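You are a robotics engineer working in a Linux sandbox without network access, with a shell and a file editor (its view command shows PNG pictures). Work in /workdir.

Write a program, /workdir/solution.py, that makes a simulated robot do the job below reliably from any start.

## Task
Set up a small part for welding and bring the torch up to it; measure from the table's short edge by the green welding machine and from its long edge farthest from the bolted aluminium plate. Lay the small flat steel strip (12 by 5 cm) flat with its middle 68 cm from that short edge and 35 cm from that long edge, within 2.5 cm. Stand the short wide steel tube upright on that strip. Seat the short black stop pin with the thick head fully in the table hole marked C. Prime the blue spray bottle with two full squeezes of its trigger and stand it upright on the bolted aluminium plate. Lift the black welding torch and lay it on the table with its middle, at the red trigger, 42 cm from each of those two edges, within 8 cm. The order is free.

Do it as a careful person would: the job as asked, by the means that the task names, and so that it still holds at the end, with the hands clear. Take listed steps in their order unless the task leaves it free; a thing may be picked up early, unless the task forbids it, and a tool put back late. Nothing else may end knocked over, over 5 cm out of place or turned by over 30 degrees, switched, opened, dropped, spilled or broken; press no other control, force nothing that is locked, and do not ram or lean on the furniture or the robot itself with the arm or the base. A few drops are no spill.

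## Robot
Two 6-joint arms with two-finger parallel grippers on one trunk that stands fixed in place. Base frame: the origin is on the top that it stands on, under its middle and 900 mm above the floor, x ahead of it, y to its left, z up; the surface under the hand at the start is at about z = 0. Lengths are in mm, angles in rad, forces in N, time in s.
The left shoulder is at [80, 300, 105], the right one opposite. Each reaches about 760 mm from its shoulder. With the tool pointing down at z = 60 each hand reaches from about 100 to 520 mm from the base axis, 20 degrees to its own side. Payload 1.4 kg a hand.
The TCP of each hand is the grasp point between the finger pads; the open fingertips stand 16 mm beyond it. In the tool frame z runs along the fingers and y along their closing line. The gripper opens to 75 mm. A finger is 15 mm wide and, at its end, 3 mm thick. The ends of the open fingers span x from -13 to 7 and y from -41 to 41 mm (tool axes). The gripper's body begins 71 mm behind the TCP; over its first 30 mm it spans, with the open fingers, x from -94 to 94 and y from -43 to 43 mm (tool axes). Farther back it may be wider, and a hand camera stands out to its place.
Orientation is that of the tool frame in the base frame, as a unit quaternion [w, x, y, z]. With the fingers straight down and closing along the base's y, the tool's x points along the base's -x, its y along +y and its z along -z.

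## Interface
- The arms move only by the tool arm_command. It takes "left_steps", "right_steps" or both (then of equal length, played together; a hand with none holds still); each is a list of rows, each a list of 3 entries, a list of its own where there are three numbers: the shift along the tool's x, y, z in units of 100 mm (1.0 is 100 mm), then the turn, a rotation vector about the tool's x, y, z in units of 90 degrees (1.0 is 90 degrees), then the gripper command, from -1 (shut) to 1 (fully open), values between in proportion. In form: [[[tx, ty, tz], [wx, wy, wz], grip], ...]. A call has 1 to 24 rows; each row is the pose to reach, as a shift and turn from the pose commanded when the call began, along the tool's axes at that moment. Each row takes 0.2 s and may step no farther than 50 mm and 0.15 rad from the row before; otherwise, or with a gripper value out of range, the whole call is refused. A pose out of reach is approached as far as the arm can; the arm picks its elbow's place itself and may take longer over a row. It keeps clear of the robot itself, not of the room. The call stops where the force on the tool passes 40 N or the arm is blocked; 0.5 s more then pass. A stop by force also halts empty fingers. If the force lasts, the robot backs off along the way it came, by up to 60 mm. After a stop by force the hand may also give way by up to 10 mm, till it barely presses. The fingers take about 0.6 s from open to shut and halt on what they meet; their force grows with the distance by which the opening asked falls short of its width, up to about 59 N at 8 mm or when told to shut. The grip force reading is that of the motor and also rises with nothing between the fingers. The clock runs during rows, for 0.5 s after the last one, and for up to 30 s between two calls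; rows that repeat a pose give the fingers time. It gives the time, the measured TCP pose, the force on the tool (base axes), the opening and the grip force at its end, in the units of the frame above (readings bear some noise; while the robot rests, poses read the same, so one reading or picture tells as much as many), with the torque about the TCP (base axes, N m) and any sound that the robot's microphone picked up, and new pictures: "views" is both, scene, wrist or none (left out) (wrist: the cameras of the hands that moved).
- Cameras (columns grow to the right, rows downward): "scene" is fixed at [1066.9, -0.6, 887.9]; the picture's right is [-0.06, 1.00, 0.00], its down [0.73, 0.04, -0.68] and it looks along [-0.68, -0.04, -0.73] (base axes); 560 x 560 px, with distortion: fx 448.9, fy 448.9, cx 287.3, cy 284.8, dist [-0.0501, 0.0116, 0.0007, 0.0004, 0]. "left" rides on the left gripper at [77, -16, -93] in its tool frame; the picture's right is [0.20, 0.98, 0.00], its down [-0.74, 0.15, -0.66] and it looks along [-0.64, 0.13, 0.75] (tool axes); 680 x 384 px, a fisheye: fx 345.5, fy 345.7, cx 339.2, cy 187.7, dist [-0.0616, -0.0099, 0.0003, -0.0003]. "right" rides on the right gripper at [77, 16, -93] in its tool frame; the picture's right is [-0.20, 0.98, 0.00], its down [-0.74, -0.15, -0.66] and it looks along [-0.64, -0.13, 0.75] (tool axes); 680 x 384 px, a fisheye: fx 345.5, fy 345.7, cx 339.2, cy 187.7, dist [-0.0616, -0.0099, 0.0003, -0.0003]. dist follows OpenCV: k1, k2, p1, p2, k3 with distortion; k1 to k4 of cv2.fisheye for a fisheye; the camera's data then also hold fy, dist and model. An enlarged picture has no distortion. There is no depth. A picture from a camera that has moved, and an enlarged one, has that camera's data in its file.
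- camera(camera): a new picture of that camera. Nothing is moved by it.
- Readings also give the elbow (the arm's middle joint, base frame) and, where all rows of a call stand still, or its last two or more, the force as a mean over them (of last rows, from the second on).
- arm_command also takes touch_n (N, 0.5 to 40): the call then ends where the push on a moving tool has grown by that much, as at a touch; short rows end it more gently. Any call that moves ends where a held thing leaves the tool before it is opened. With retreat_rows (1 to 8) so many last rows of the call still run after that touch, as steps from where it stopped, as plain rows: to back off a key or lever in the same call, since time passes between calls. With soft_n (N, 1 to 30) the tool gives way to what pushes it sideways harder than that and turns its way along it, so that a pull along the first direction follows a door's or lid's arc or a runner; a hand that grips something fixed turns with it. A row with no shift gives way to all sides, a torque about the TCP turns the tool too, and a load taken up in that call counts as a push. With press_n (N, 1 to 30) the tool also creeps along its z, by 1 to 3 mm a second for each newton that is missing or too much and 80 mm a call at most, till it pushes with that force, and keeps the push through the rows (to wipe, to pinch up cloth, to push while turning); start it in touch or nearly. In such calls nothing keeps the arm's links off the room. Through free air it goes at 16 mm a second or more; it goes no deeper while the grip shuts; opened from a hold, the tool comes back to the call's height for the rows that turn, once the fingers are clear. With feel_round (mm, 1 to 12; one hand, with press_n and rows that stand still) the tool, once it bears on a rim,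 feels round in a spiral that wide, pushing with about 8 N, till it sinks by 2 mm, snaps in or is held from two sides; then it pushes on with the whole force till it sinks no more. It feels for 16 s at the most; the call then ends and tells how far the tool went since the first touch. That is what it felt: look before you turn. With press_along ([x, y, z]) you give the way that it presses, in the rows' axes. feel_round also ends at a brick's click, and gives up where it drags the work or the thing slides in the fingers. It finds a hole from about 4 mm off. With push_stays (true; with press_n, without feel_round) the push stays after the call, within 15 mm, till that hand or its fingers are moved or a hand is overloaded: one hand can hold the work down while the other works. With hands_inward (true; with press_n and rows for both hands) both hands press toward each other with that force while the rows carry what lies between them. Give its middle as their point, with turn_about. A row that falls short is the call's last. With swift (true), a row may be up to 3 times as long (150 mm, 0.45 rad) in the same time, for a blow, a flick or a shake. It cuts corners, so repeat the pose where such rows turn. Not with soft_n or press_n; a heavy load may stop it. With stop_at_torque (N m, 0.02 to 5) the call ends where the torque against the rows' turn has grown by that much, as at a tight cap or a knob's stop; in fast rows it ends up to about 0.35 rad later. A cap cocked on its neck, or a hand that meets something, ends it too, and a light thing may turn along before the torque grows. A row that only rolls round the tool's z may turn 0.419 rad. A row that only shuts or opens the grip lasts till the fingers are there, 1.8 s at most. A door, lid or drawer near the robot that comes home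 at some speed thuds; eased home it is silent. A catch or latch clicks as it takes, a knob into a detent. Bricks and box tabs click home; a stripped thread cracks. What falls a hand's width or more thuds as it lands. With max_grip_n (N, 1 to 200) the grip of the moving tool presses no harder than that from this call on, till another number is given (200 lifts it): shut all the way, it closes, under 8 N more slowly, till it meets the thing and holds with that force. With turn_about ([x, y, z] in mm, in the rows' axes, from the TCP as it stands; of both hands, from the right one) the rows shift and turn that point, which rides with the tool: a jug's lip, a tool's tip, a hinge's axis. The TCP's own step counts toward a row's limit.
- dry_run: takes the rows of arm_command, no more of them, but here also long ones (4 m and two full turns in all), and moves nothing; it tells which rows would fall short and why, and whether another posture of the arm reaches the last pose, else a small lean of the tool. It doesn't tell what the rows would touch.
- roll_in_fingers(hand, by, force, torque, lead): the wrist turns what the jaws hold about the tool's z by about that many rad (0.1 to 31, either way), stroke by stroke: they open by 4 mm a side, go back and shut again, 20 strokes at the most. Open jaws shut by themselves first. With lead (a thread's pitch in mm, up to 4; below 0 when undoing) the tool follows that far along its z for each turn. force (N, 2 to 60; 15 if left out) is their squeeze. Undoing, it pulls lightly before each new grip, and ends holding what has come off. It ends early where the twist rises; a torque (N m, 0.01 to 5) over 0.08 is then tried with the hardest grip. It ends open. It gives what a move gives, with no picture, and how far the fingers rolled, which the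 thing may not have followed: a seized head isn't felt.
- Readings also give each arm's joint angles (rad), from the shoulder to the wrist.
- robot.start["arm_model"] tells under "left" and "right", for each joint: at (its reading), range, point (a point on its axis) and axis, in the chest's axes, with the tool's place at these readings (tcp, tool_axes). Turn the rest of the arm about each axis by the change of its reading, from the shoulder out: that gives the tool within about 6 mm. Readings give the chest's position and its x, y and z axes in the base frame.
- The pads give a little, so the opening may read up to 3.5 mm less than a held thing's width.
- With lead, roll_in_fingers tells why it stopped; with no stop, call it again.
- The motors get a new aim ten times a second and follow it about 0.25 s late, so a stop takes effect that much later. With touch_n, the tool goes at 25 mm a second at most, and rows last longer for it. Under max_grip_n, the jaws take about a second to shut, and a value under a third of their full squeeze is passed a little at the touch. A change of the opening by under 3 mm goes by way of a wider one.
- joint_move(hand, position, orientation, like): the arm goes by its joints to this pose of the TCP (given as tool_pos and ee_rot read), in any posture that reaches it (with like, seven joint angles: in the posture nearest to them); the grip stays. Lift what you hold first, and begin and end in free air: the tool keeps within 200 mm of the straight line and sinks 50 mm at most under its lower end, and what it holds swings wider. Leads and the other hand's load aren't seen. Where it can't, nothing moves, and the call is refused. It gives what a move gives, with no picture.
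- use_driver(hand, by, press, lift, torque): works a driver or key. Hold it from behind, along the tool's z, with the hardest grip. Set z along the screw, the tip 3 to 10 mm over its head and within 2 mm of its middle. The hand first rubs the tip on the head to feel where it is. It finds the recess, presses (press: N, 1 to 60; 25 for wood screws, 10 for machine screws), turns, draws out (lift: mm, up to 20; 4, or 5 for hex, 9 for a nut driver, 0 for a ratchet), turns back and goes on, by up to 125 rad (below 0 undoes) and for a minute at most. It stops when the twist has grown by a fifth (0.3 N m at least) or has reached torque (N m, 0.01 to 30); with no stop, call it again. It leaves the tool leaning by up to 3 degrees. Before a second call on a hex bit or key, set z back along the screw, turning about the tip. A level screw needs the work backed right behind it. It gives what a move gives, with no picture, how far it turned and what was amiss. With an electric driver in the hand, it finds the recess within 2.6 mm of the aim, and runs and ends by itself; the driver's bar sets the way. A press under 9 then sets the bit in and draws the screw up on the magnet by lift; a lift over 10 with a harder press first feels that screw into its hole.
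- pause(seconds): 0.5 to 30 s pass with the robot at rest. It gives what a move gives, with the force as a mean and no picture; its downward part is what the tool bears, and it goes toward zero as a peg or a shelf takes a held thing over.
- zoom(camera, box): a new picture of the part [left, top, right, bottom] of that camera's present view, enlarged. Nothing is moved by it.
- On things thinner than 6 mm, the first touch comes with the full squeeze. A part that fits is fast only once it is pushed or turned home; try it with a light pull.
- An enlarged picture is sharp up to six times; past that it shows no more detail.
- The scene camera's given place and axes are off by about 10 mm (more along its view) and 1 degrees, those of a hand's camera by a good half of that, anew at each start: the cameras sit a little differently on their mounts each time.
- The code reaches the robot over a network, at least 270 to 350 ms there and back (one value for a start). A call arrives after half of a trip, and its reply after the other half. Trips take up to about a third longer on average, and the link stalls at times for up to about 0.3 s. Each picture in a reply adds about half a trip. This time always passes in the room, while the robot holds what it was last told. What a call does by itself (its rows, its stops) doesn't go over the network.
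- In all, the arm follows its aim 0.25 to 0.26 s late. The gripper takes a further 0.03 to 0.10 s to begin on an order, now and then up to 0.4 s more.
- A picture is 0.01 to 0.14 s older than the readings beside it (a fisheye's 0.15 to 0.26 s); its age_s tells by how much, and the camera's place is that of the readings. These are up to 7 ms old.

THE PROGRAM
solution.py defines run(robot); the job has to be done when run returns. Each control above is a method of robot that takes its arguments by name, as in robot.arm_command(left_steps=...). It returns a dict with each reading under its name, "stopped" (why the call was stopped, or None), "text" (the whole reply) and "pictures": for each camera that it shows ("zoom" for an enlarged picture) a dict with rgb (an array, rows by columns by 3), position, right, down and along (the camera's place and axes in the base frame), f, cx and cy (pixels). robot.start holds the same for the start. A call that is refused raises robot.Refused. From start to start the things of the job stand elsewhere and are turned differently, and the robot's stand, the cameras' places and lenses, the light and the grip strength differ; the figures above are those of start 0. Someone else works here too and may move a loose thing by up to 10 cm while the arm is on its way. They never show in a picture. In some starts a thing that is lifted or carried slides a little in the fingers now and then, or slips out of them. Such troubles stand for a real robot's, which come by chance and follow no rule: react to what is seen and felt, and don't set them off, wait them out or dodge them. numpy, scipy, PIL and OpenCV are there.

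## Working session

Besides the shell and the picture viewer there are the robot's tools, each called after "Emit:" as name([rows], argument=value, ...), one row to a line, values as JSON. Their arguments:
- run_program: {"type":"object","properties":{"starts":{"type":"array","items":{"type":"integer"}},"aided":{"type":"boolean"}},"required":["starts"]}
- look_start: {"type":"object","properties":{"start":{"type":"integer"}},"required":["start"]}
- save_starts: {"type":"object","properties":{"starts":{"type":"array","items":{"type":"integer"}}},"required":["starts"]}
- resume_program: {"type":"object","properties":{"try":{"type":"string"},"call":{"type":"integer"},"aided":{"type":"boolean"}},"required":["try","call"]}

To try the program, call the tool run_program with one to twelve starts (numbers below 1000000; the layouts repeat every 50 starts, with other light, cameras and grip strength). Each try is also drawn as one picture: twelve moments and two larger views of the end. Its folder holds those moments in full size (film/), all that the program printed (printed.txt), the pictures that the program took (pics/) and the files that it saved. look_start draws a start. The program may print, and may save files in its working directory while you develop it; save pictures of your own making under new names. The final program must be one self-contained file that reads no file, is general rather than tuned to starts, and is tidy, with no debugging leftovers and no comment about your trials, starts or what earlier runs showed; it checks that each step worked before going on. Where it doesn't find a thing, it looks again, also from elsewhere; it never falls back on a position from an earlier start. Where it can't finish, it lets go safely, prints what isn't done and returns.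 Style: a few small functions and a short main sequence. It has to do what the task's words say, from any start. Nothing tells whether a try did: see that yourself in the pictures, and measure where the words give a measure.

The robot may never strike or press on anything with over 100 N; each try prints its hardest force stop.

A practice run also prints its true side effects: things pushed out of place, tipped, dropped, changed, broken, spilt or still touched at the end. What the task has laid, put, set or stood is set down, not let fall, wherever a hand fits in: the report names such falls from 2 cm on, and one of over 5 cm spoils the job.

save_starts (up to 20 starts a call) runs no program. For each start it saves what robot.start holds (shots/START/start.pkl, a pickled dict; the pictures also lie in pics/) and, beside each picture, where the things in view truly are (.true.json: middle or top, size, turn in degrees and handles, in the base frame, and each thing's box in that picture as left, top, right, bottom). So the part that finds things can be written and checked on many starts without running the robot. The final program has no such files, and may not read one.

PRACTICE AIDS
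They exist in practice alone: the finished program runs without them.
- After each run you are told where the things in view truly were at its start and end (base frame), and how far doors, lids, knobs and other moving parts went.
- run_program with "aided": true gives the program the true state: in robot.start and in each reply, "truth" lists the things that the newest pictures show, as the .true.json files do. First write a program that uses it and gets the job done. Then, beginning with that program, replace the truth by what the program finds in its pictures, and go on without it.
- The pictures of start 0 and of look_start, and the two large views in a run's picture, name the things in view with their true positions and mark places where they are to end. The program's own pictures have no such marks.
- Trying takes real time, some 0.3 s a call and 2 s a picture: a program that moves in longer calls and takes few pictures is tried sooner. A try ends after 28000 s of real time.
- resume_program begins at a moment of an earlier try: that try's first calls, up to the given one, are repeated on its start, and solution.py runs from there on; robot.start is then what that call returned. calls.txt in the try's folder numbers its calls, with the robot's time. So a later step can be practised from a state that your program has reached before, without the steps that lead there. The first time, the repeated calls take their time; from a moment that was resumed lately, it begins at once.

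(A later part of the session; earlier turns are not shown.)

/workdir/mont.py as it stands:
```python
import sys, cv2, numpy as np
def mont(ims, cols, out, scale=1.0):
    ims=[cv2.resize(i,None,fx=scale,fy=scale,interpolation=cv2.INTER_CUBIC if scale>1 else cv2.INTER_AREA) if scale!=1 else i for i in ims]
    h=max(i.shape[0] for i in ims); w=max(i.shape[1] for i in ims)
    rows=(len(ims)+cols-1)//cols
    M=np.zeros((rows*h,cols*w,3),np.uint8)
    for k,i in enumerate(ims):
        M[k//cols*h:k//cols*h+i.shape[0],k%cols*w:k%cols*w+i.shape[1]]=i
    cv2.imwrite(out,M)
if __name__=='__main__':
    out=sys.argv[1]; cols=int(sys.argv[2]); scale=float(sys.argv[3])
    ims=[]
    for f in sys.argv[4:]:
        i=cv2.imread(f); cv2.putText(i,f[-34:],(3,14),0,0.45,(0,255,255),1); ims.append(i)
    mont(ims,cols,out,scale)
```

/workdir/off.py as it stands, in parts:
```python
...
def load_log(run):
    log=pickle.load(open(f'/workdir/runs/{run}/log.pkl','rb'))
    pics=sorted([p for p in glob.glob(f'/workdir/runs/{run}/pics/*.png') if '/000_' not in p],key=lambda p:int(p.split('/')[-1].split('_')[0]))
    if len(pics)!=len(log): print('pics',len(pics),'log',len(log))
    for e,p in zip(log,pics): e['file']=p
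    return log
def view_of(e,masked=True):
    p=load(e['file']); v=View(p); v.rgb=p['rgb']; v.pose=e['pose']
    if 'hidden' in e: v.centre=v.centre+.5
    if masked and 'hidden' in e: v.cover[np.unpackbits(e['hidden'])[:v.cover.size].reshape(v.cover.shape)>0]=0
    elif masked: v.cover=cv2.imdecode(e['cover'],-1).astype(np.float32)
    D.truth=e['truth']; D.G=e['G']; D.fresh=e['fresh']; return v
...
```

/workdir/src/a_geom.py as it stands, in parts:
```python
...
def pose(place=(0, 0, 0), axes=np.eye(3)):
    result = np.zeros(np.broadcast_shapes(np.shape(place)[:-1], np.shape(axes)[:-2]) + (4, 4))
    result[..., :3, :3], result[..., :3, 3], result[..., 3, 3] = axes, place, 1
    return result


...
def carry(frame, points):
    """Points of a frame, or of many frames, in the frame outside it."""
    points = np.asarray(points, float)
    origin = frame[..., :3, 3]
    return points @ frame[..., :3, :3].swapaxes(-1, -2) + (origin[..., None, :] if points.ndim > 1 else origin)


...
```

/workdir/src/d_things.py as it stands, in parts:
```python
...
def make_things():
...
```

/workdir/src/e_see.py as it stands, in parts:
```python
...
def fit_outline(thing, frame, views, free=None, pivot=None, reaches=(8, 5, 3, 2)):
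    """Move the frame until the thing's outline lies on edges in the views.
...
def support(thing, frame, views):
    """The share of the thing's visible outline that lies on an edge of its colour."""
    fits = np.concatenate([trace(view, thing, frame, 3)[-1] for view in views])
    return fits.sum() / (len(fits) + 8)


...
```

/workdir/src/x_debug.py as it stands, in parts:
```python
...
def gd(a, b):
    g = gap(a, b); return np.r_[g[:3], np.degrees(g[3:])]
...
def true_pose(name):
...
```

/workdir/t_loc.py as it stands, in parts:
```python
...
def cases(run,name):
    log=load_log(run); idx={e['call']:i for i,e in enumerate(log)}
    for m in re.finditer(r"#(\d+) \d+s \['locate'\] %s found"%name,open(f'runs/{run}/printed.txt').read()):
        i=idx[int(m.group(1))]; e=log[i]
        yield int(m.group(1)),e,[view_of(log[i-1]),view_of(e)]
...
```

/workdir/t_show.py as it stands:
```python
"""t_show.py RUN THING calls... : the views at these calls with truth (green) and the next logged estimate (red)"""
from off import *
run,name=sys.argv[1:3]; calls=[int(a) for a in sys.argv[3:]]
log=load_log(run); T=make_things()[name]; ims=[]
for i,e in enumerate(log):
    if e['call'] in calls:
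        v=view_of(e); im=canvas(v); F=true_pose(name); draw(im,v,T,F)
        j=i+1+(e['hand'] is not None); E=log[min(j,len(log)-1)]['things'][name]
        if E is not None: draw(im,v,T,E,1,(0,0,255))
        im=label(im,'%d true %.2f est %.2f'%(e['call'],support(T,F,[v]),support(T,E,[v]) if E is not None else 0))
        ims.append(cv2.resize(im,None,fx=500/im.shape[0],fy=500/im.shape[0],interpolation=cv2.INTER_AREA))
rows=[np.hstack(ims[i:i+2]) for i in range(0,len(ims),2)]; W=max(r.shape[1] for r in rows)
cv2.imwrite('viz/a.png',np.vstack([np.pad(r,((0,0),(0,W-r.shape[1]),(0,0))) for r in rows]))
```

View /workdir/viz/b.png

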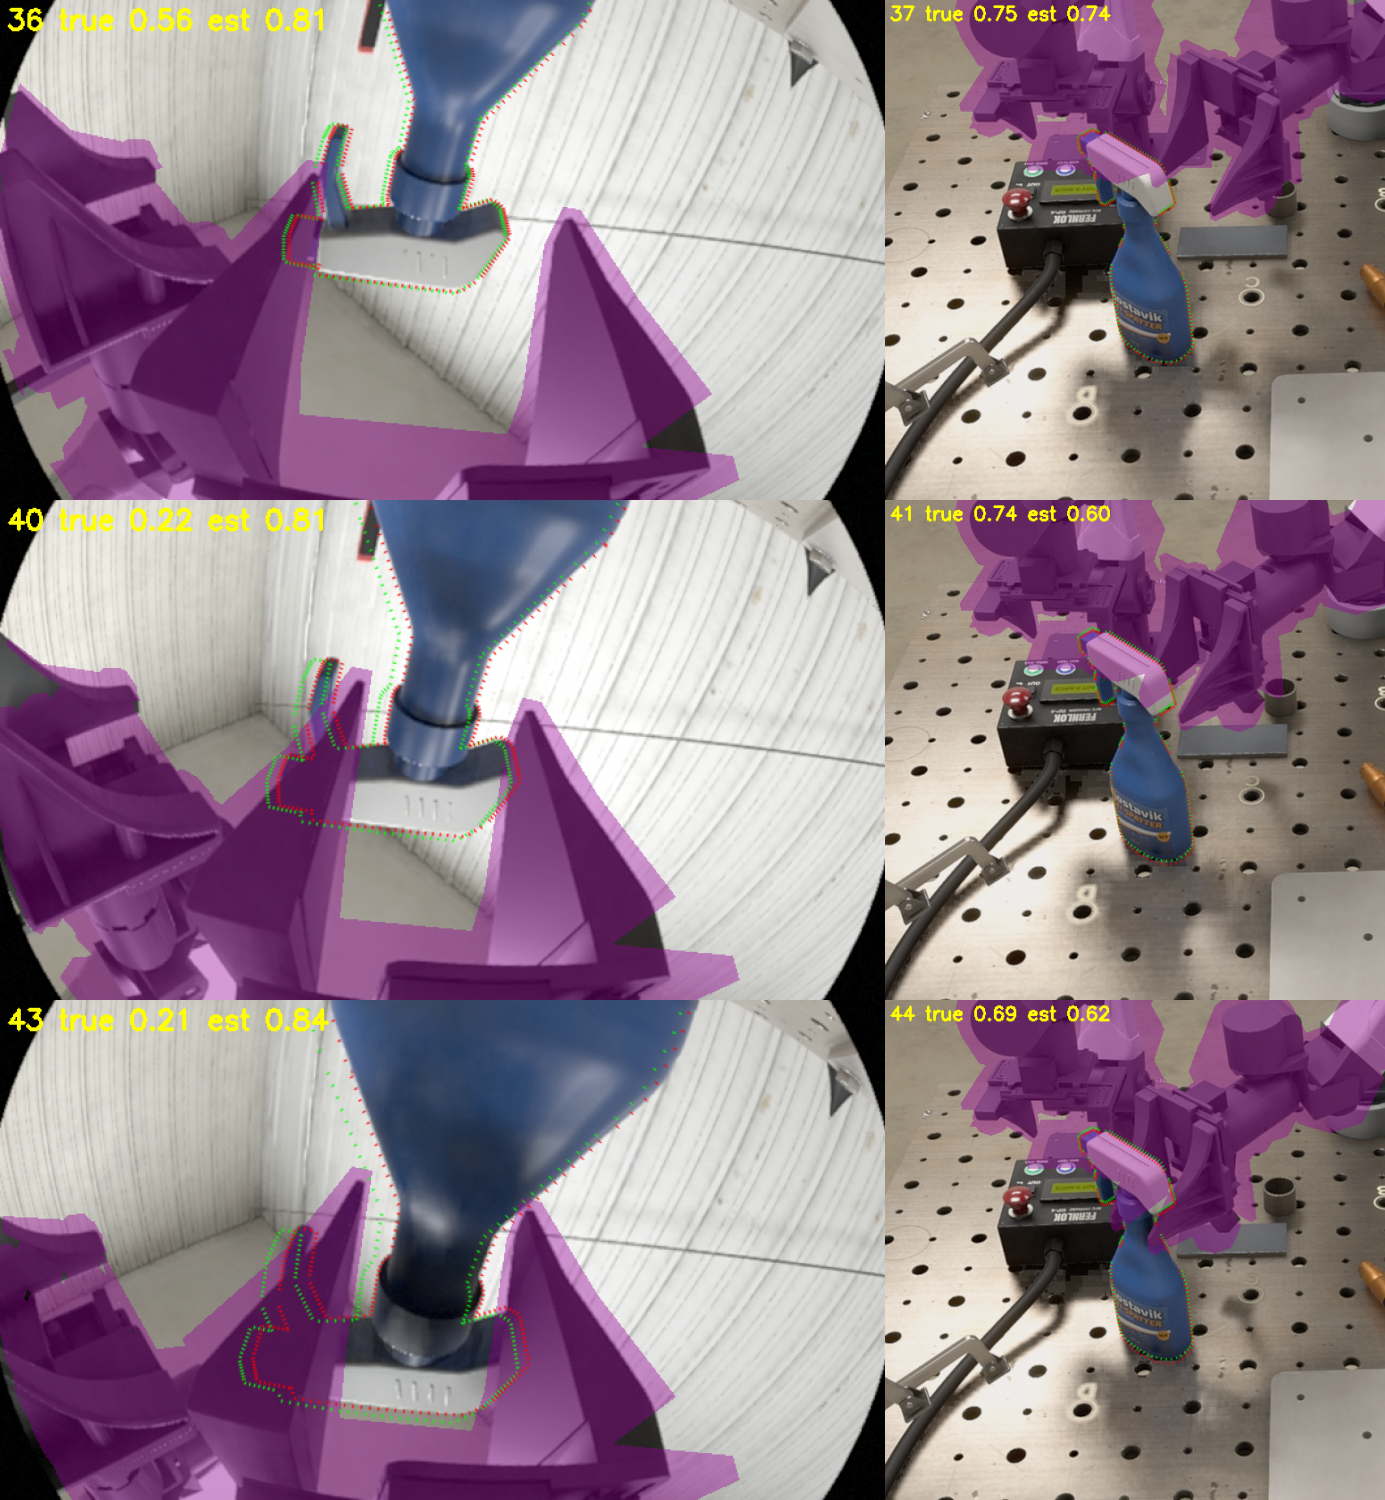

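View /workdir/viz/a.png

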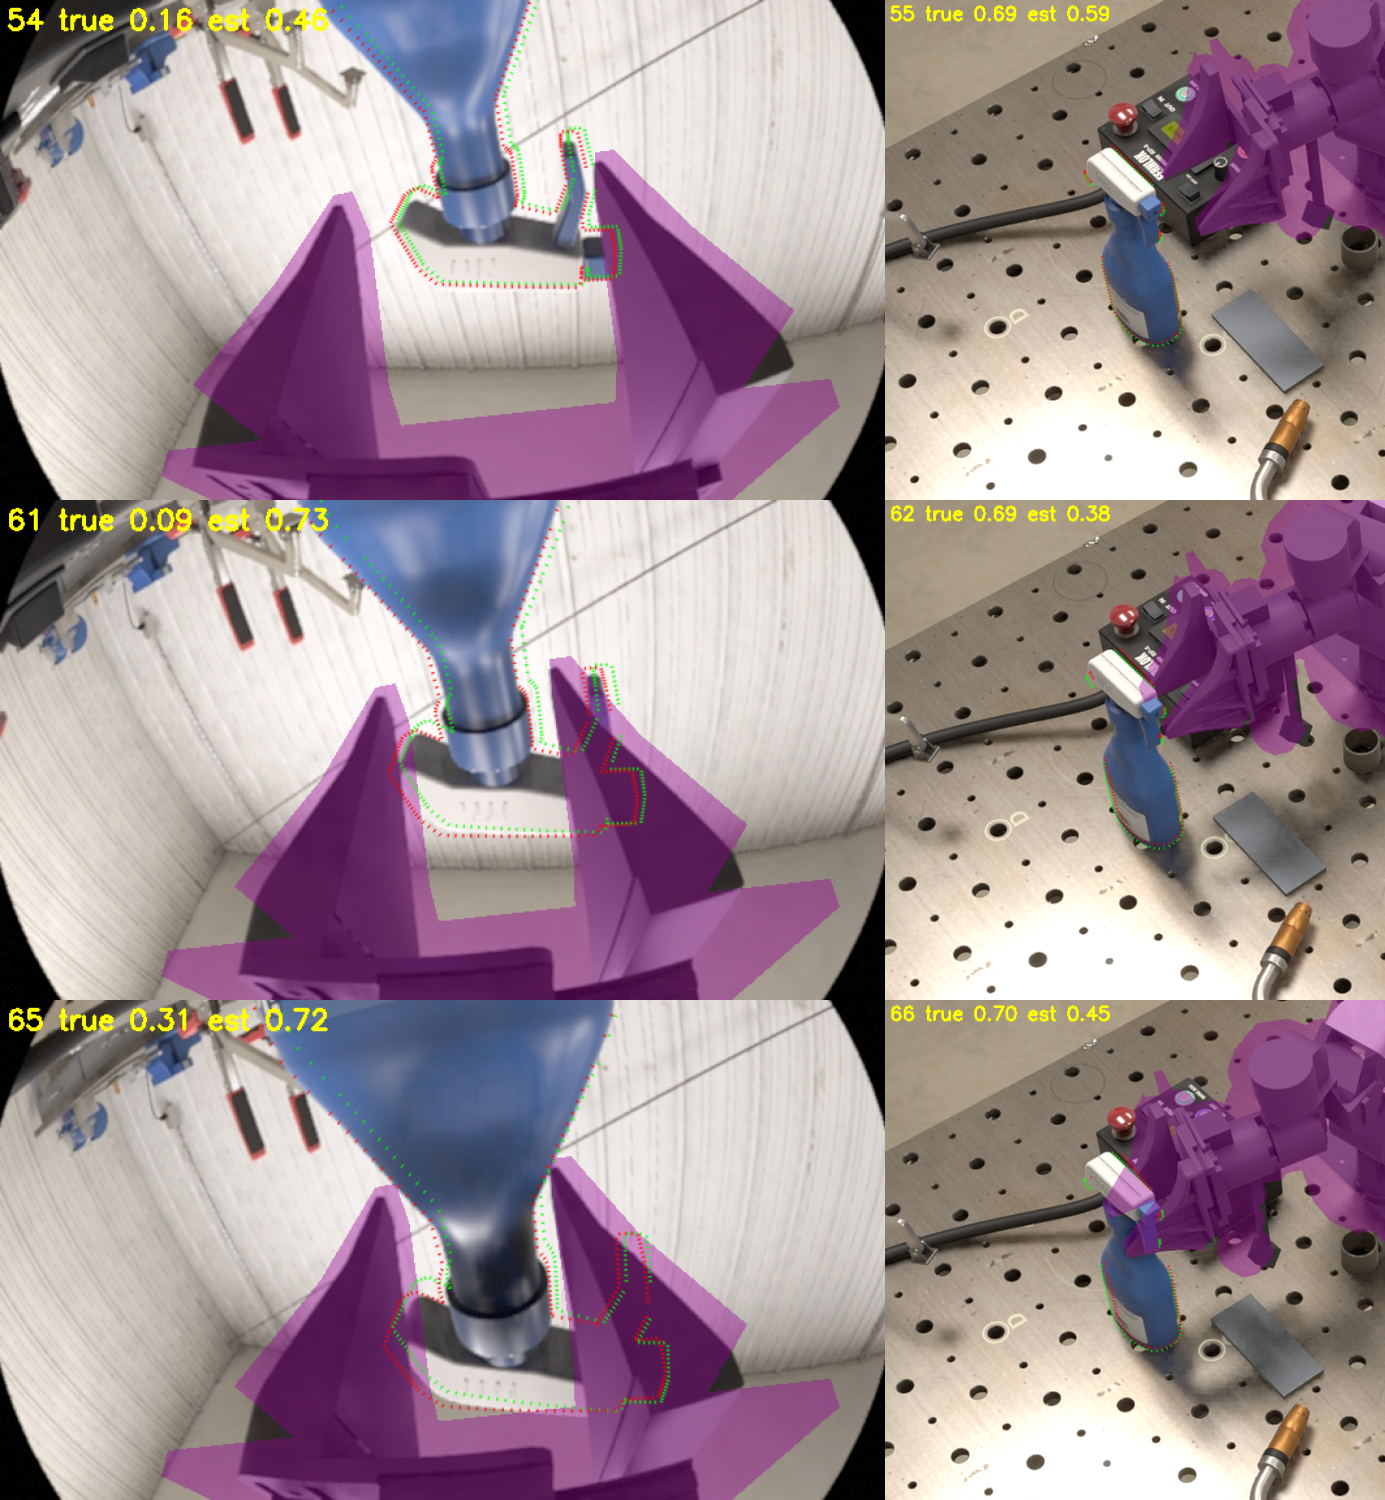

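```bash
cd /workdir && cat > t_x.py <<'E'
from t_loc import *
T=make_things()['bottle']; np.set_printoptions(precision=1)
for run in sys.argv[1:]:
    log=load_log(run); print(run)
    for n,(call,e,V) in enumerate(cases(run,'bottle')):
        w=[x for x in log if x['call']<call and x['hand']][-1]
        if w['reg'] or n>12: continue
        F=true_pose('bottle'); F[2,3]=e['things']['bottle'][2,3]; E0=fit_outline(T,e['things']['bottle'],V)
        far=fit_outline(T,E0,V[1:])
        out=''
        for free in (np.diag([5,5,5,0,0,.05])[[0,1,2,5]],np.diag([5,5,5,.01,.01,.05])):
            near=fit_outline(T,E0,V[:1],free,E0@pose((0,0,165))); g=gd(F@pose((0,0,165)),near@pose((0,0,165)))
            out+=' | near %s %.2f'%(np.array2string(g,formatter={'float':lambda x:'%4.1f'%x}),support(T,near,V[:1]))
        print(' ',call,'z%.1f'%w['hands'][w['hand']]['tool'][2,2],'far',np.array2string(gd(F,far)[[0,1,5]],formatter={'float':lambda x:'%4.1f'%x}),'%.2f'%support(T,far,V[1:]),out)
E
python3 t_x.py 021_start13 021_start16 021_start17 021_start23 021_start25 021_start28 020_start1 020_start4 2>&1 | cut -c1-150
```

```text
021_start13
  45 z-0.5 far [ 0.6 -2.2 -1.4] 0.57  | near [ 4.1 -8.9 -4.5  0.0  0.0 -2.2] 0.68 | near [ 4.3 -9.0 -5.0  1.5 -0.0 -2.8] 0.70
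  49 z-0.5 far [ 0.5 -2.0 -1.1] 0.57  | near [ 1.6 -5.4 -1.5  0.0  0.0 -2.4] 0.64 | near [ 2.9 -5.1 -4.3  4.1  0.3 -0.7] 0.75
  53 z-0.5 far [ 0.6 -2.0 -1.4] 0.57  | near [ 1.6 -3.1 -1.1  0.0  0.0 -1.0] 0.67 | near [ 2.0 -3.2 -1.6  2.3 -0.7 -0.9] 0.77
  72 z-0.4 far [ 0.7  0.2 -0.2] 0.84  | near [ 8.8  2.9 -0.9  0.0  0.0 -1.5] 0.76 | near [ 8.2  3.0 -2.0 -0.2  1.8 -1.5] 0.79
  81 z-0.0 far [ 1.0  0.5 -0.0] 0.78  | near [ 1.8  0.4  1.2  0.0  0.0 -0.8] 0.79 | near [ 2.3 -1.0  1.6 -1.8 -0.4  0.2] 0.81
  85 z-0.0 far [ 1.1  0.4 -0.2] 0.80  | near [ 1.5  0.4  0.6  0.0  0.0 -1.2] 0.82 | near [ 1.9 -1.2  1.5 -1.3 -0.6 -0.8] 0.83
  89 z-0.0 far [ 0.9  0.5  0.3] 0.75  | near [ 1.6  0.9  0.1  0.0  0.0 -1.4] 0.82 | near [ 1.9 -0.4  1.6 -0.5 -0.5 -1.0] 0.83
  95 z-0.0 far [ 3.1 -0.3  0.3] 0.72  | near [ 3.4  3.4  1.1  0.0  0.0 -0.5] 0.78 | near [ 4.2  3.0  2.2 -0.8  0.4  0.4] 0.81
  103 z-0.0 far [ 6.3  1.5  3.0] 0.71  | near [ 4.3  4.4 -0.4  0.0  0.0 -13.9] 0.59 | near [ 5.5  3.2  3.7 -1.7  2.3  0.1] 0.82
  111 z-0.0 far [ 0.3 -0.2 -0.0] 0.81  | near [ 2.9  1.8  1.4  0.0  0.0 -0.3] 0.81 | near [ 3.2 -0.1  2.0 -2.1 -0.5  0.3] 0.85
021_start16
  37 z-0.1 far [ 1.6 -0.2 -0.5] 0.73  | near [ 1.8  0.0  2.1  0.0  0.0 -0.1] 0.77 | near [ 2.7 -2.3  2.7 -2.7 -1.1  0.6] 0.82
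  42 z-0.1 far [ 1.8 -0.2 -0.1] 0.72  | near [ 1.5 -0.4  1.7  0.0  0.0  0.9] 0.83 | near [ 2.1 -2.4  2.3 -2.1 -0.8  1.7] 0.89
  46 z-0.1 far [ 1.6 -0.2 -0.2] 0.74  | near [ 1.2  0.8  0.4  0.0  0.0  0.6] 0.81 | near [ 1.8 -0.5  2.2 -0.8 -0.4  1.4] 0.82
  83 z-0.1 far [ 1.7 -0.4 -0.6] 0.73  | near [ 2.3  0.0  2.2  0.0  0.0 -0.6] 0.77 | near [ 3.2 -2.5  2.8 -2.9 -1.2  0.1] 0.83
  88 z-0.1 far [ 2.0 -0.3 -0.5] 0.71  | near [ 1.9 -0.5  2.5  0.0  0.0  0.7] 0.83 | near [ 2.6 -2.6  3.1 -2.2 -1.0  1.1] 0.90
  91 z-0.1 far [ 1.8 -0.1  0.4] 0.74  | near [ 1.1  0.6 -0.2  0.0  0.0 -0.2] 0.83 | near [ 2.2 -1.8  3.1 -1.1 -0.7  0.7] 0.85
  125 z-0.1 far [ 1.7 -0.1 -1.2] 0.74  | near [ 1.9  0.2  2.4  0.0  0.0 -0.8] 0.75 | near [ 2.7 -2.2  3.0 -2.8 -1.2  0.1] 0.82
  130 z-0.1 far [ 1.9 -0.1 -0.7] 0.72  | near [ 1.6 -0.6  2.4  0.0  0.0  0.9] 0.83 | near [ 2.2 -2.4  2.9 -2.1 -1.0  1.2] 0.89
  134 z-0.1 far [ 1.8 -0.1 -0.1] 0.72  | near [ 3.5  0.7  1.8  0.0  0.0  4.3] 0.81 | near [ 3.9  0.2  3.5 -1.1 -0.7  0.7] 0.83
  169 z-0.1 far [ 1.8 -0.1 -0.8] 0.72  | near [ 2.6  1.2  2.0  0.0  0.0 -0.4] 0.76 | near [ 3.6 -1.4  2.6 -2.9 -1.2  0.3] 0.83
  174 z-0.1 far [ 1.9 -0.1 -0.7] 0.73  | near [ 1.8 -0.1  2.3  0.0  0.0  0.8] 0.83 | near [ 2.6 -2.3  3.0 -2.3 -1.1  1.2] 0.89
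  178 z-0.1 far [ 1.8 -0.1 -0.3] 0.72  | near [ 2.5 -0.4  2.4  0.0  0.0  4.3] 0.80 | near [ 2.3 -0.1  2.9 -0.8 -0.6  0.6] 0.83
  215 z-0.1 far [ 1.0 -0.0 -0.6] 0.74  | near [ 1.2  0.0  1.9  0.0  0.0 -0.6] 0.78 | near [ 2.1 -2.3  2.5 -2.7 -1.2  0.1] 0.83
021_start17
  64 z-0.4 far [ 1.5  1.6  0.8] 0.78  | near [ 5.4  2.8 -2.2  0.0  0.0 -1.8] 0.68 | near [ 2.9  4.0 -1.5  0.1 -1.2  1.5] 0.65
  71 z-0.1 far [ 1.1  1.4  0.7] 0.83  | near [ 1.7 -0.0 -1.9  0.0  0.0 -1.9] 0.76 | near [ 2.7 -1.5 -1.5 -2.7 -1.5  0.2] 0.81
  76 z-0.1 far [ 1.2  1.4  0.7] 0.82  | near [-0.8 -1.0 -1.6  0.0  0.0 -1.1] 0.78 | near [ 0.8 -3.2 -0.3 -2.3 -1.9  0.4] 0.80
  80 z-0.1 far [ 1.8  0.6  0.9] 0.77  | near [-0.5 -1.2 -2.4  0.0  0.0 -0.8] 0.80 | near [ 0.1 -1.9 -1.6 -0.6 -0.6 -0.4] 0.80
  89 z-0.1 far [ 1.7  0.3  1.1] 0.79  | near [-0.9  2.3 -2.6  0.0  0.0 -1.1] 0.82 | near [-0.3  0.9 -1.1 -0.7 -1.2  0.3] 0.83
  97 z-0.1 far [ 1.6  1.1 -0.1] 0.81  | near [-1.5  3.1 -3.7  0.0  0.0 -3.4] 0.81 | near [-0.7  1.5 -1.7 -1.4 -1.4 -0.7] 0.82
  103 z-0.1 far [ 1.5  1.1  0.1] 0.78  | near [ 0.6  1.5 -1.1  0.0  0.0 -0.4] 0.76 | near [ 1.8 -0.7 -0.7 -3.1 -1.3  0.5] 0.81
021_start23
  55 z-0.1 far [-0.1 -0.4  0.3] 0.71  | near [ 1.1 -4.1  6.3  0.0  0.0 -3.8] 0.71 | near [ 1.4 -4.2  5.7 -1.0 -1.6 -3.3] 0.74
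  62 z-0.1 far [-0.1 -0.8 -0.0] 0.72  | near [ 0.7 -4.0  5.0  0.0  0.0 -2.5] 0.79 | near [ 3.2 -4.4  6.4 -1.5 -1.8 -1.6] 0.87
  66 z-0.1 far [-0.0  0.4  1.4] 0.75  | near [ 1.4 -2.7  7.4  0.0  0.0 -5.5] 0.80 | near [ 1.5 -2.6  7.8 -1.0 -1.0 -3.5] 0.85
  139 z-0.1 far [-0.2 -1.1  0.5] 0.72  | near [ 0.5 -4.2  3.2  0.0  0.0 -3.5] 0.72 | near [ 0.7 -4.2  2.8 -0.8 -1.0 -3.1] 0.73
  144 z-0.1 far [-0.3 -1.4  0.1] 0.73  | near [-0.2 -5.1  3.6  0.0  0.0 -2.3] 0.81 | near [ 2.2 -5.6  5.1 -1.4 -1.7 -1.5] 0.88
  149 z-0.1 far [-0.2 -0.5  1.2] 0.74  | near [-1.1 -5.1  4.1  0.0  0.0 -5.6] 0.83 | near [ 0.8 -5.3  6.8 -0.9 -0.8 -4.1] 0.85
  188 z-0.1 far [-0.3 -0.4  0.2] 0.72  | near [ 0.8 -5.0  2.3  0.0  0.0 -4.3] 0.71 | near [ 0.8 -5.1  1.6 -1.1 -1.1 -3.7] 0.74
  194 z-0.1 far [-0.2 -0.3  0.1] 0.72  | near [ 0.2 -5.1  2.4  0.0  0.0 -2.8] 0.79 | near [ 1.8 -5.3  3.2 -1.6 -1.2 -1.3] 0.87
  200 z-0.1 far [-0.2  0.2  1.0] 0.74  | near [ 0.7 -5.7  5.2  0.0  0.0 -14.8] 0.78 | near [ 0.4 -5.5  5.9 -1.0 -0.4 -5.0] 0.83
  207 z-0.1 far [-0.2 -0.7  0.1] 0.73  | near [ 0.4 -5.1  0.5  0.0  0.0 -4.5] 0.68 | near [ 0.4 -5.1 -0.0 -0.7 -0.6 -4.1] 0.70
  213 z-0.1 far [-0.2 -0.5  0.0] 0.72  | near [-0.0 -5.1  2.4  0.0  0.0 -2.9] 0.81 | near [ 1.8 -5.5  3.4 -1.6 -1.4 -1.5] 0.88
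  218 z-0.1 far [-0.1  0.2  1.1] 0.75  | near [ 0.5 -5.6  5.2  0.0  0.0 -14.1] 0.78 | near [ 0.3 -5.4  5.9 -0.9 -0.3 -5.0] 0.83
  225 z-0.1 far [-0.2 -0.4  0.3] 0.73  | near [ 0.3 -4.6 -0.2  0.0  0.0 -4.2] 0.70 | near [ 0.3 -4.6 -0.5 -0.6 -0.3 -3.8] 0.70
021_start25
  37 z-0.1 far [ 1.5  0.5 -0.4] 0.76  | near [ 3.5 -0.1 -0.2  0.0  0.0 -1.7] 0.83 | near [ 4.3 -0.8  0.3 -1.1 -1.4 -0.6] 0.85
  41 z-0.1 far [ 1.8  0.4 -0.5] 0.77  | near [ 5.5  1.1 -0.7  0.0  0.0 -0.9] 0.83 | near [ 7.0 -0.3  0.7 -1.1 -1.6  1.6] 0.86
  44 z-0.1 far [ 2.8  0.6 -0.8] 0.75  | near [ 5.4  1.3 -1.5  0.0  0.0  0.6] 0.87 | near [ 6.3  0.5 -0.0 -0.1 -0.6  0.6] 0.87
  77 z-0.1 far [ 1.6  0.5 -0.4] 0.76  | near [ 3.1 -0.8 -0.3  0.0  0.0 -1.9] 0.84 | near [ 3.8 -1.4  0.1 -1.0 -1.4 -0.9] 0.85
  82 z-0.1 far [ 1.7  0.5 -0.3] 0.76  | near [ 5.1  1.7 -0.5  0.0  0.0  0.0] 0.82 | near [ 7.1 -0.1  1.4 -1.0 -1.9  2.0] 0.85
  86 z-0.1 far [ 2.7  0.6 -0.6] 0.75  | near [ 5.3  2.0 -1.5  0.0  0.0  1.0] 0.86 | near [ 6.0  1.2 -0.2  0.1 -0.6  0.3] 0.87
  119 z-0.1 far [ 1.4  0.5 -0.5] 0.75  | near [ 3.0 -0.3 -0.6  0.0  0.0 -1.8] 0.84 | near [ 3.8 -0.9 -0.1 -0.9 -1.2 -0.8] 0.86
  124 z-0.1 far [ 1.7  0.5 -0.6] 0.76  | near [ 5.2  1.5 -0.7  0.0  0.0  0.1] 0.83 | near [ 6.6  0.1  0.5 -0.7 -1.7  1.6] 0.86
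  127 z-0.1 far [ 2.6  0.7 -0.8] 0.76  | near [ 5.3  1.8 -1.7  0.0  0.0  1.7] 0.86 | near [ 6.4  0.8  0.2  0.1 -0.7  0.4] 0.86
  162 z-0.1 far [ 1.5  0.6 -0.5] 0.75  | near [ 3.3 -0.1 -0.6  0.0  0.0 -1.8] 0.84 | near [ 4.0 -0.7 -0.2 -1.0 -1.4 -0.6] 0.85
  167 z-0.1 far [ 1.6  0.5 -0.6] 0.77  | near [ 5.2  1.7 -0.6  0.0  0.0  1.0] 0.83 | near [ 6.9  0.2  0.6 -0.8 -1.8  2.0] 0.86
  170 z-0.1 far [ 2.6  0.7 -0.8] 0.76  | near [ 5.2  1.7 -1.9  0.0  0.0  0.6] 0.84 | near [ 6.2  0.7 -0.3  0.1 -0.8  0.7] 0.85
  203 z-0.1 far [ 1.5  0.6 -0.4] 0.75  | near [ 3.4 -0.2 -0.2  0.0  0.0 -1.7] 0.84 | near [ 4.1 -0.7  0.2 -0.9 -1.4 -0.7] 0.85
021_start28
  68 z-0.4 far [ 1.6  0.4 -0.4] 0.74  | near [-17.2 -6.0  0.5  0.0  0.0  2.4] 0.47 | near [-12.2 -7.6  2.8  0.9 -3.4 -1.6] 0.49
  75 z-0.1 far [ 1.5  0.3 -0.3] 0.75  | near [ 1.1 -0.1 -3.3  0.0  0.0 -1.2] 0.78 | near [ 1.9 -1.0 -3.0 -1.7 -0.9  0.1] 0.81
  79 z-0.1 far [ 1.5  0.5  0.1] 0.73  | near [-1.0 -2.0 -3.6  0.0  0.0 -1.9] 0.80 | near [ 0.1 -3.4 -2.6 -1.8 -1.4 -0.3] 0.82
  83 z-0.1 far [-0.7  0.9  2.5] 0.67  | near [-1.2 -3.8 -2.5  0.0  0.0 -0.2] 0.81 | near [-1.2 -4.0 -2.2  0.2 -0.2 -0.7] 0.81
  92 z-0.1 far [ 1.0  0.5 -0.5] 0.72  | near [-2.6  2.4 -4.3  0.0  0.0 -2.6] 0.83 | near [-3.2  3.7 -5.6 -0.3  0.5 -1.6] 0.82
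  100 z-0.1 far [ 1.6  0.3  0.3] 0.75  | near [-1.7  2.2 -4.2  0.0  0.0 -1.8] 0.82 | near [-1.0  0.5 -2.2 -1.1 -1.0  0.2] 0.83
  106 z-0.1 far [ 1.3  0.2 -0.4] 0.75  | near [ 0.1  0.9 -2.2  0.0  0.0 -0.4] 0.79 | near [ 1.2 -1.1 -1.7 -2.7 -1.1  1.0] 0.82
020_start1
  41 z-0.4 far [ 0.1 -0.3 -0.4] 0.65  | near [ 2.5 -4.3 -5.4  0.0  0.0  0.8] 0.44 | near [-3.7 -0.9 -3.8  0.9 -0.3 -1.9] 0.51
  45 z-0.4 far [ 0.0 -0.6 -0.9] 0.65  | near [ 2.5 -3.2 -3.4  0.0  0.0  0.1] 0.55 | near [ 0.9 -2.3 -0.5  0.5 -1.0 -0.7] 0.55
  51 z-0.4 far [ 0.6 -0.6 -1.4] 0.63  | near [ 0.6 -1.4 -1.1  0.0  0.0 -0.4] 0.75 | near [ 0.6 -1.5 -1.0 -0.1 -0.1 -0.4] 0.75
  67 z-0.3 far [ 0.4 -0.0 -0.2] 0.79  | near [17.5 -9.8 -1.7  0.0  0.0  0.3] 0.31 | near [-4.8  2.7  0.1 10.6  9.4  4.1] 0.35
  73 z-0.1 far [ 0.2  0.1 -0.3] 0.77  | near [ 0.2  4.7  1.4  0.0  0.0 -1.6] 0.81 | near [-0.2  4.3  0.6  0.5 -0.8 -0.7] 0.82
  77 z-0.1 far [ 0.2 -0.0 -0.6] 0.80  | near [ 0.2  5.0  1.6  0.0  0.0 -1.0] 0.82 | near [ 1.0  6.6  2.0  1.7 -0.7 -0.5] 0.84
  80 z-0.1 far [ 0.4 -0.1 -1.2] 0.79  | near [-0.6  2.5  0.4  0.0  0.0 -15.1] 0.68 | near [-0.4  2.6  0.6  0.1  0.3 -14.5] 0.68
  89 z-0.1 far [-0.4 -0.3 -1.0] 0.79  | near [-0.1  2.1  1.9  0.0  0.0 -1.2] 0.75 | near [ 1.1  4.6  4.0  1.6 -0.6 -0.6] 0.79
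  96 z-0.1 far [-0.3 -0.5 -0.3] 0.81  | near [ 0.6  2.4  2.3  0.0  0.0 -1.4] 0.77 | near [ 1.2  4.0  3.3  1.2 -0.6 -0.8] 0.79
  104 z-0.1 far [-0.4 -0.2  0.3] 0.79  | near [ 0.7  3.0  1.7  0.0  0.0 -1.0] 0.84 | near [ 0.8  3.6  1.5  1.2 -0.7 -0.5] 0.84
020_start4
  43 z-0.3 far [-0.4  0.8  0.8] 0.78  | near [-5.0  2.4 -2.3  0.0  0.0 -1.8] 0.58 | near [ 1.7 -3.1 -3.9 12.5 10.3  6.3] 0.60
  46 z-0.4 far [-0.4  0.8  0.9] 0.79  | near [ 7.1 -9.5 -2.6  0.0  0.0  1.9] 0.74 | near [ 6.9 -9.2 -2.4  0.3  0.1  1.8] 0.73
  50 z-0.4 far [-0.4  0.7  1.4] 0.75  | near [ 1.3 -1.4 -0.4  0.0  0.0 -0.5] 0.73 | near [ 1.5 -1.5 -0.3  0.0 -0.7 -0.6] 0.75
  66 z-0.3 far [ 0.2  0.7 -1.1] 0.79  | near [ 3.7 -1.8  1.4  0.0  0.0 -1.0] 0.45 | near [ 3.5 -1.1 -0.2  5.1  4.0 -1.1] 0.50
  72 z-0.1 far [-0.3  0.6 -0.8] 0.82  | near [ 1.7  0.7  1.6  0.0  0.0 -0.9] 0.86 | near [ 2.3  2.2  2.1  1.7 -0.1 -1.0] 0.86
  76 z-0.1 far [ 0.2  0.6 -1.5] 0.76  | near [ 1.5  0.5  0.5  0.0  0.0 -0.9] 0.85 | near [ 2.3  2.3  1.3  1.7 -0.1 -0.8] 0.87
  81 z-0.1 far [ 0.6  0.3  0.3] 0.73  | near [ 0.2 -2.4 -0.9  0.0  0.0 -14.7] 0.74 | near [ 1.5 -0.4  1.1  0.4  0.7 -15.5] 0.75
  88 z-0.1 far [ 0.0  0.6 -0.1] 0.85  | near [ 4.0 -1.8  0.5  0.0  0.0  0.7] 0.83 | near [ 4.7 -1.0  0.6  1.3 -0.7  0.9] 0.83
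  95 z-0.1 far [-0.3  0.3  0.5] 0.80  | near [-0.3  2.1  2.0  0.0  0.0 -0.2] 0.86 | near [ 0.3  3.9  2.8  1.7 -0.1 -0.2] 0.87
  99 z-0.1 far [-0.0  0.4 -0.5] 0.78  | near [ 0.2  2.3  2.1  0.0  0.0 -0.1] 0.81 | near [ 0.8  3.7  2.9  1.6 -0.3  0.6] 0.83
  103 z-0.1 far [ 0.7  0.2  1.0] 0.77  | near [-1.3 -1.4 -1.3  0.0  0.0 -14.1] 0.74 | near [ 0.2  0.9  0.9  0.0  0.9 -15.1] 0.73
  135 z-0.1 far [-0.6  0.1  0.6] 0.83  | near [ 0.6  1.8  2.3  0.0  0.0  0.1] 0.85 | near [ 1.2  3.3  2.8  1.7 -0.2  0.1] 0.86
  139 z-0.1 far [-0.1  0.5 -0.6] 0.78  | near [ 0.7  1.2  1.2  0.0  0.0  0.1] 0.85 | near [ 1.4  2.9  2.1  1.7 -0.2  0.3] 0.87
```

```bash
cd /workdir && python3 t_show.py 021_start13 bottle 88 89 94 95 102 103; cat > t_x.py <<'E'
from off import *
for run in sys.argv[1:]:
  log=load_log(run); txt=open(f'runs/{run}/printed.txt').read(); import re
  c=[int(m) for m in re.findall(r'#(\d+) \d+s squeeze',txt)]
  print(run,c,re.findall(r's shut (\S+)\n#\d+ \d+s squeeze',txt))
  for e in log:
    if c and c[0]-8<e['call']<c[-1]+12 and e['hand']:
        t=e['truth']['anti-spatter spray']; h=e['hands'][e['hand']]; view_of(e); F=true_pose('bottle')
        print(' ',e['call'],t['centre'],t['yaw'],t['tilt'],'tool in bottle',carry(inv(F),h['tool'][:3,3]),'est',gd(F,e['things']['bottle'])[[0,1,5]],e['hand'],h['opening'])
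E
python3 t_x.py 021_start13 021_start17 021_start28 020_start1 020_start3 020_start4 020_start6 020_start7
```

```text
021_start13 [93, 101] ['46.5', '44.8']
  88 [571.0, -89.0, 125.0] 14.0 0 tool in bottle [ 14.2  -5.6 150.9] est [ 1.3  0.7 -0.8] left 74.9
  94 [559.0, -92.0, 126.0] 16.0 1 tool in bottle [  3.3  -6.2 146.7] est [13.6  3.6 -3.3] left 74.8
  102 [548.0, -96.0, 127.0] 18.0 3 tool in bottle [  1.2  -8.8 147.4] est [13.9  7.8 -0.3] left 74.8
  110 [543.0, -94.0, 125.0] 14.0 0 tool in bottle [ -2.6 -72.1 146.8] est [ 9.9  1.3 -5.5] left 74.7
021_start17 [87, 95] ['51.3', '51.4']
  88 [563.0, -46.0, 125.0] 26.0 0 tool in bottle [  8.5  -0.9 151.4] est [7.7 0.9 5.1] left 74.7
  96 [558.0, -46.0, 125.0] 21.0 0 tool in bottle [  8.7  -2.2 150.4] est [6.  0.6 5.9] left 75.1
  102 [558.0, -46.0, 125.0] 20.0 0 tool in bottle [ 14.9 -69.1 155. ] est [0.9 0.7 0.8] left 75.1
021_start28 [90, 98] ['51.9', '51.7']
  91 [573.0, -40.0, 125.0] 23.0 0 tool in bottle [ 14.4  -2.6 150.7] est [ 2.1 -1.6  3.9] left 74.4
  99 [568.0, -41.0, 125.0] 19.0 0 tool in bottle [  9.5  -3.7 150.7] est [4.7 1.1 3.7] left 74.8
  105 [568.0, -41.0, 125.0] 19.0 0 tool in bottle [ 16.5 -68.3 159.4] est [ 0.2 -0.6  0.9] left 75.0
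020_start1 [87, 94] ['46.4', '45.2']
  88 [590.0, -91.0, 125.0] 166.0 0 tool in bottle [  9.3  -5.8 151.6] est [-6.5  0.6 -0.7] right 75.2
  95 [593.0, -92.0, 125.0] 168.0 0 tool in bottle [ 12.3  -4.9 153.1] est [-3.6  1.5 -3. ] right 74.8
  103 [593.0, -92.0, 125.0] 168.0 0 tool in bottle [ 16.2 -69.9 159.9] est [-0.  -0.1  0.4] right 74.8
020_start3 [143, 151] ['46.5', '46.8']
  136 [588.0, 16.0, 125.0] -149.0 0 tool in bottle [ 17.3   5.  150.2] est [1.6 1.  0.3] left 74.8
  144 [590.0, 16.0, 125.0] -148.0 0 tool in bottle [ 16.1   7.  152.1] est [-2.2  0.5 -0.1] left 74.4
  152 [596.0, 22.0, 126.0] -145.0 3 tool in bottle [ 10.3   3.7 152.6] est [-5.1 -4.7  0.5] left 74.8
  158 [592.0, 27.0, 125.0] -143.0 0 tool in bottle [ 21.3  62.4 156.3] est [ 4.1 -3.5 -2.4] left 74.8
020_start4 [148, 156, 347] ['46.9', '30.5', '45.1']
  142 [583.0, -91.0, 125.0] 165.0 0 tool in bottle [ 16.3  -5.3 150.8] est [ 0.1  0.2 -0.8] right 74.8
  149 [588.0, -92.0, 125.0] 168.0 0 tool in bottle [ 11.4  -6.3 150.2] est [-4.5  0.8 -3.1] right 75.0
  159 [587.0, -92.0, 125.0] 165.0 0 tool in bottle [  1.5 -77.2 155.9] est [  1.1  -3.1 -13.7] right 74.4
  165 [587.0, -92.0, 125.0] 165.0 0 tool in bottle [-286.6 -291.   136.5] est [ 0.6 -3.4  1.4] right 74.4
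  166 [587.0, -92.0, 125.0] 165.0 0 tool in bottle [-446.1  321.1  129.9] est [ 0.6 -3.4  1.4] left 75.1
  169 [587.0, -92.0, 125.0] 165.0 0 tool in bottle [-336.3 -235.9  133.1] est [ 0.4  0.4 -1.6] right 74.4
  171 [587.0, -92.0, 125.0] 165.0 0 tool in bottle [-284.2 -159.7  173.8] est [ 0.4  0.4 -1.6] right 74.4
  175 [587.0, -92.0, 125.0] 165.0 0 tool in bottle [-454.2  240.5  134.8] est [ 0.4  0.4 -1.6] left 75.1
  177 [587.0, -92.0, 125.0] 165.0 0 tool in bottle [-376.4  199.8  164.7] est [ 0.4  0.4 -1.6] left 75.1
  180 [587.0, -92.0, 125.0] 165.0 0 tool in bottle [  14.7 -100.6  160.4] est [ 0.1 -0.7 -0.6] right 74.4
  182 [587.0, -92.0, 125.0] 165.0 0 tool in bottle [ 13.6 -71.5 156.6] est [ 0.1 -0.7 -0.6] right 74.4
  186 [587.0, -92.0, 125.0] 165.0 0 tool in bottle [ 16.3 -43.6 156.2] est [-0.4 -0.4  0.6] right 74.4
  192 [587.0, -92.0, 125.0] 165.0 0 tool in bottle [ 15.7  -6.  150.7] est [ 0.2 -0.4 -1.8] right 74.4
  197 [587.0, -92.0, 125.0] 165.0 0 tool in bottle [ -14.4 -103.6  163.5] est [ -0.4  -2.8 -16.8] right 74.4
  199 [587.0, -92.0, 125.0] 165.0 0 tool in bottle [ -4.2 -75.3 160.7] est [ -0.4  -2.8 -16.8] right 74.4
  204 [587.0, -92.0, 125.0] 165.0 0 tool in bottle [ 17.5 -99.8 160.6] est [ 1.7 -2.3  0.7] right 74.4
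  206 [587.0, -92.0, 125.0] 165.0 0 tool in bottle [ 19.1 -73.3 157.8] est [ 1.7 -2.3  0.7] right 74.4
  210 [587.0, -92.0, 125.0] 165.0 0 tool in bottle [ 13.7 -42.4 155. ] est [-1.2  0.  -0.4] right 74.4
  214 [587.0, -92.0, 125.0] 165.0 0 tool in bottle [ 15.5  -5.4 151.3] est [-0.5 -1.  -1. ] right 74.4
  223 [587.0, -92.0, 125.0] 165.0 0 tool in bottle [  20.9 -137.9  163.7] est [ -1.   -0.5 -16.7] right 74.4
  224 [587.0, -92.0, 125.0] 165.0 0 tool in bottle [-445.   321.4  133.4] est [ -1.   -0.5 -16.7] left 75.1
  229 [587.0, -92.0, 125.0] 165.0 0 tool in bottle [-287.  -304.8  134.2] est [-0.8  0.1 -1.7] right 74.4
  230 [587.0, -92.0, 125.0] 165.0 0 tool in bottle [-445.2  321.4  133.4] est [-0.8  0.1 -1.7] left 75.1
  233 [587.0, -92.0, 125.0] 165.0 0 tool in bottle [-327.6 -242.6  127.6] est [ 0.5  0.6 -1.6] right 74.4
  235 [587.0, -92.0, 125.0] 165.0 0 tool in bottle [-291.7 -159.   168. ] est [ 0.5  0.6 -1.6] right 74.4
  239 [587.0, -92.0, 125.0] 165.0 0 tool in bottle [-451.6  251.5  126.8] est [ 0.5  0.6 -1.6] left 75.1
  241 [587.0, -92.0, 125.0] 165.0 0 tool in bottle [-379.3  194.5  166.3] est [ 0.5  0.6 -1.6] left 75.1
  244 [587.0, -92.0, 125.0] 165.0 0 tool in bottle [  15.  -103.5  162.2] est [ 0.1 -0.6 -0.6] right 74.4
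  246 [587.0, -92.0, 125.0] 165.0 0 tool in bottle [ 12.1 -69.8 159.1] est [ 0.1 -0.6 -0.6] right 74.4
  251 [587.0, -92.0, 125.0] 165.0 0 tool in bottle [ 17.1 -44.  155. ] est [-0.5 -1.3  0.9] right 74.4
  255 [587.0, -92.0, 125.0] 165.0 0 tool in bottle [ 15.9  -6.5 151.5] est [-0.2 -1.1 -0.9] right 74.4
  260 [587.0, -92.0, 125.0] 165.0 0 tool in bottle [ -16.2 -102.9  165.1] est [ -0.5  -1.  -17.4] right 74.4
  262 [587.0, -92.0, 125.0] 165.0 0 tool in bottle [ -5.5 -74.2 159.4] est [ -0.5  -1.  -17.4] right 74.4
  267 [587.0, -92.0, 125.0] 165.0 0 tool in bottle [  18.7 -100.3  162.6] est [ 1.3 -2.2  0.8] right 74.4
  270 [587.0, -92.0, 125.0] 165.0 0 tool in bottle [ 18.9 -72.  158.3] est [ 1.3 -2.2  0.8] right 74.4
  275 [587.0, -92.0, 125.0] 165.0 0 tool in bottle [ 13.3 -42.5 156. ] est [-1.4  0.1 -0.9] right 74.4
  278 [587.0, -92.0, 125.0] 165.0 0 tool in bottle [ 15.1  -6.4 151.5] est [-0.5  0.1 -1.4] right 74.4
  287 [587.0, -92.0, 125.0] 165.0 0 tool in bottle [  19.5 -138.2  164.7] est [ -0.7   0.5 -17.1] right 74.4
  288 [587.0, -92.0, 125.0] 165.0 0 tool in bottle [-448.1  314.6  130.7] est [ -0.7   0.5 -17.1] left 75.1
  293 [587.0, -92.0, 125.0] 165.0 0 tool in bottle [-284.6 -308.9  136.2] est [-1.3  0.1 -1.7] right 74.4
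  294 [587.0, -92.0, 125.0] 165.0 0 tool in bottle [-448.1  314.7  130.7] est [-1.3  0.1 -1.7] left 75.1
  297 [587.0, -92.0, 125.0] 165.0 0 tool in bottle [-334.8 -241.6  133.8] est [ 0.4  0.5 -1.9] right 74.4
  299 [587.0, -92.0, 125.0] 165.0 0 tool in bottle [-286.5 -163.1  166.7] est [ 0.4  0.5 -1.9] right 74.4
  303 [587.0, -92.0, 125.0] 165.0 0 tool in bottle [-448.8  237.4  131.9] est [ 0.4  0.5 -1.9] left 75.1
  305 [587.0, -92.0, 125.0] 165.0 0 tool in bottle [-382.   191.3  164.5] est [ 0.4  0.5 -1.9] left 75.1
  308 [587.0, -92.0, 125.0] 165.0 0 tool in bottle [  12.1 -103.4  164.2] est [ 0.3 -0.1 -1.2] right 74.4
  310 [587.0, -92.0, 125.0] 165.0 0 tool in bottle [ 12.9 -68.2 154.1] est [ 0.3 -0.1 -1.2] right 74.4
  314 [587.0, -92.0, 125.0] 165.0 0 tool in bottle [ 15.  -43.1 156. ] est [-0.4 -0.5 -1.1] right 74.4
  317 [587.0, -92.0, 125.0] 165.0 0 tool in bottle [ 14.8  -5.2 150.8] est [ 0.   0.2 -1.5] right 74.4
  322 [587.0, -92.0, 125.0] 165.0 0 tool in bottle [ -17.1 -100.9  163.4] est [ -0.4  -0.5 -17.2] right 74.4
  324 [587.0, -92.0, 125.0] 165.0 0 tool in bottle [ -5.4 -74.3 161.1] est [ -0.4  -0.5 -17.2] right 74.4
  329 [587.0, -92.0, 125.0] 165.0 0 tool in bottle [ 19.9 -99.9 159.5] est [ 1.4 -2.5  1. ] right 74.4
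  332 [587.0, -92.0, 125.0] 165.0 0 tool in bottle [ 20.  -72.4 158. ] est [ 1.4 -2.5  1. ] right 74.4
  336 [587.0, -92.0, 125.0] 165.0 0 tool in bottle [ 13.1 -42.7 156. ] est [-1.   0.3 -0.9] right 74.4
  341 [587.0, -92.0, 125.0] 165.0 0 tool in bottle [ 14.9  -5.2 151.6] est [-1.1  0.3 -1.4] right 74.4
  348 [592.0, -92.0, 125.0] 167.0 0 tool in bottle [ 10.2  -4.9 150.3] est [-5.1  1.  -2.8] right 74.9
  354 [591.0, -92.0, 125.0] 165.0 0 tool in bottle [ -2.  -72.2 161.9] est [ -0.9  -0.5 -14.2] right 74.9
020_start6 [79, 86] ['45.4', '51.4']
  74 [586.0, -43.0, 125.0] 165.0 0 tool in bottle [ 16.8  -4.5 151.1] est [ 0.8 -0.4  0. ] right 74.9
  80 [587.0, -41.0, 125.0] 169.0 0 tool in bottle [ 16.5  -7.9 151.7] est [-0.5 -1.9 -4.1] right 74.6
  87 [590.0, -43.0, 125.0] 166.0 0 tool in bottle [ 13.5  -4.4 151.6] est [-2.2  0.6  1.1] right 75.2
  95 [590.0, -43.0, 125.0] 166.0 0 tool in bottle [ 16.6 -71.  161. ] est [ 0.6 -0.8  0.1] right 75.2
020_start7 [85, 95] ['51.5', '51.6']
  80 [563.0, -42.0, 125.0] -1.0 0 tool in bottle [ 14.4  -6.5 151.2] est [1.6 0.8 0.8] left 75.1
  86 [560.0, -40.0, 125.0] -3.0 0 tool in bottle [ 10.7  -3.6 150.6] est [ 4.6 -1.1  2.4] left 74.6
  96 [554.0, -39.0, 125.0] -7.0 0 tool in bottle [  8.1  -4.6 151. ] est [ 7.8 -0.5  3.8] left 74.7
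  102 [554.0, -39.0, 125.0] -8.0 0 tool in bottle [ 13.8 -70.6 159.8] est [2.1 0.8 1. ] left 74.7
```

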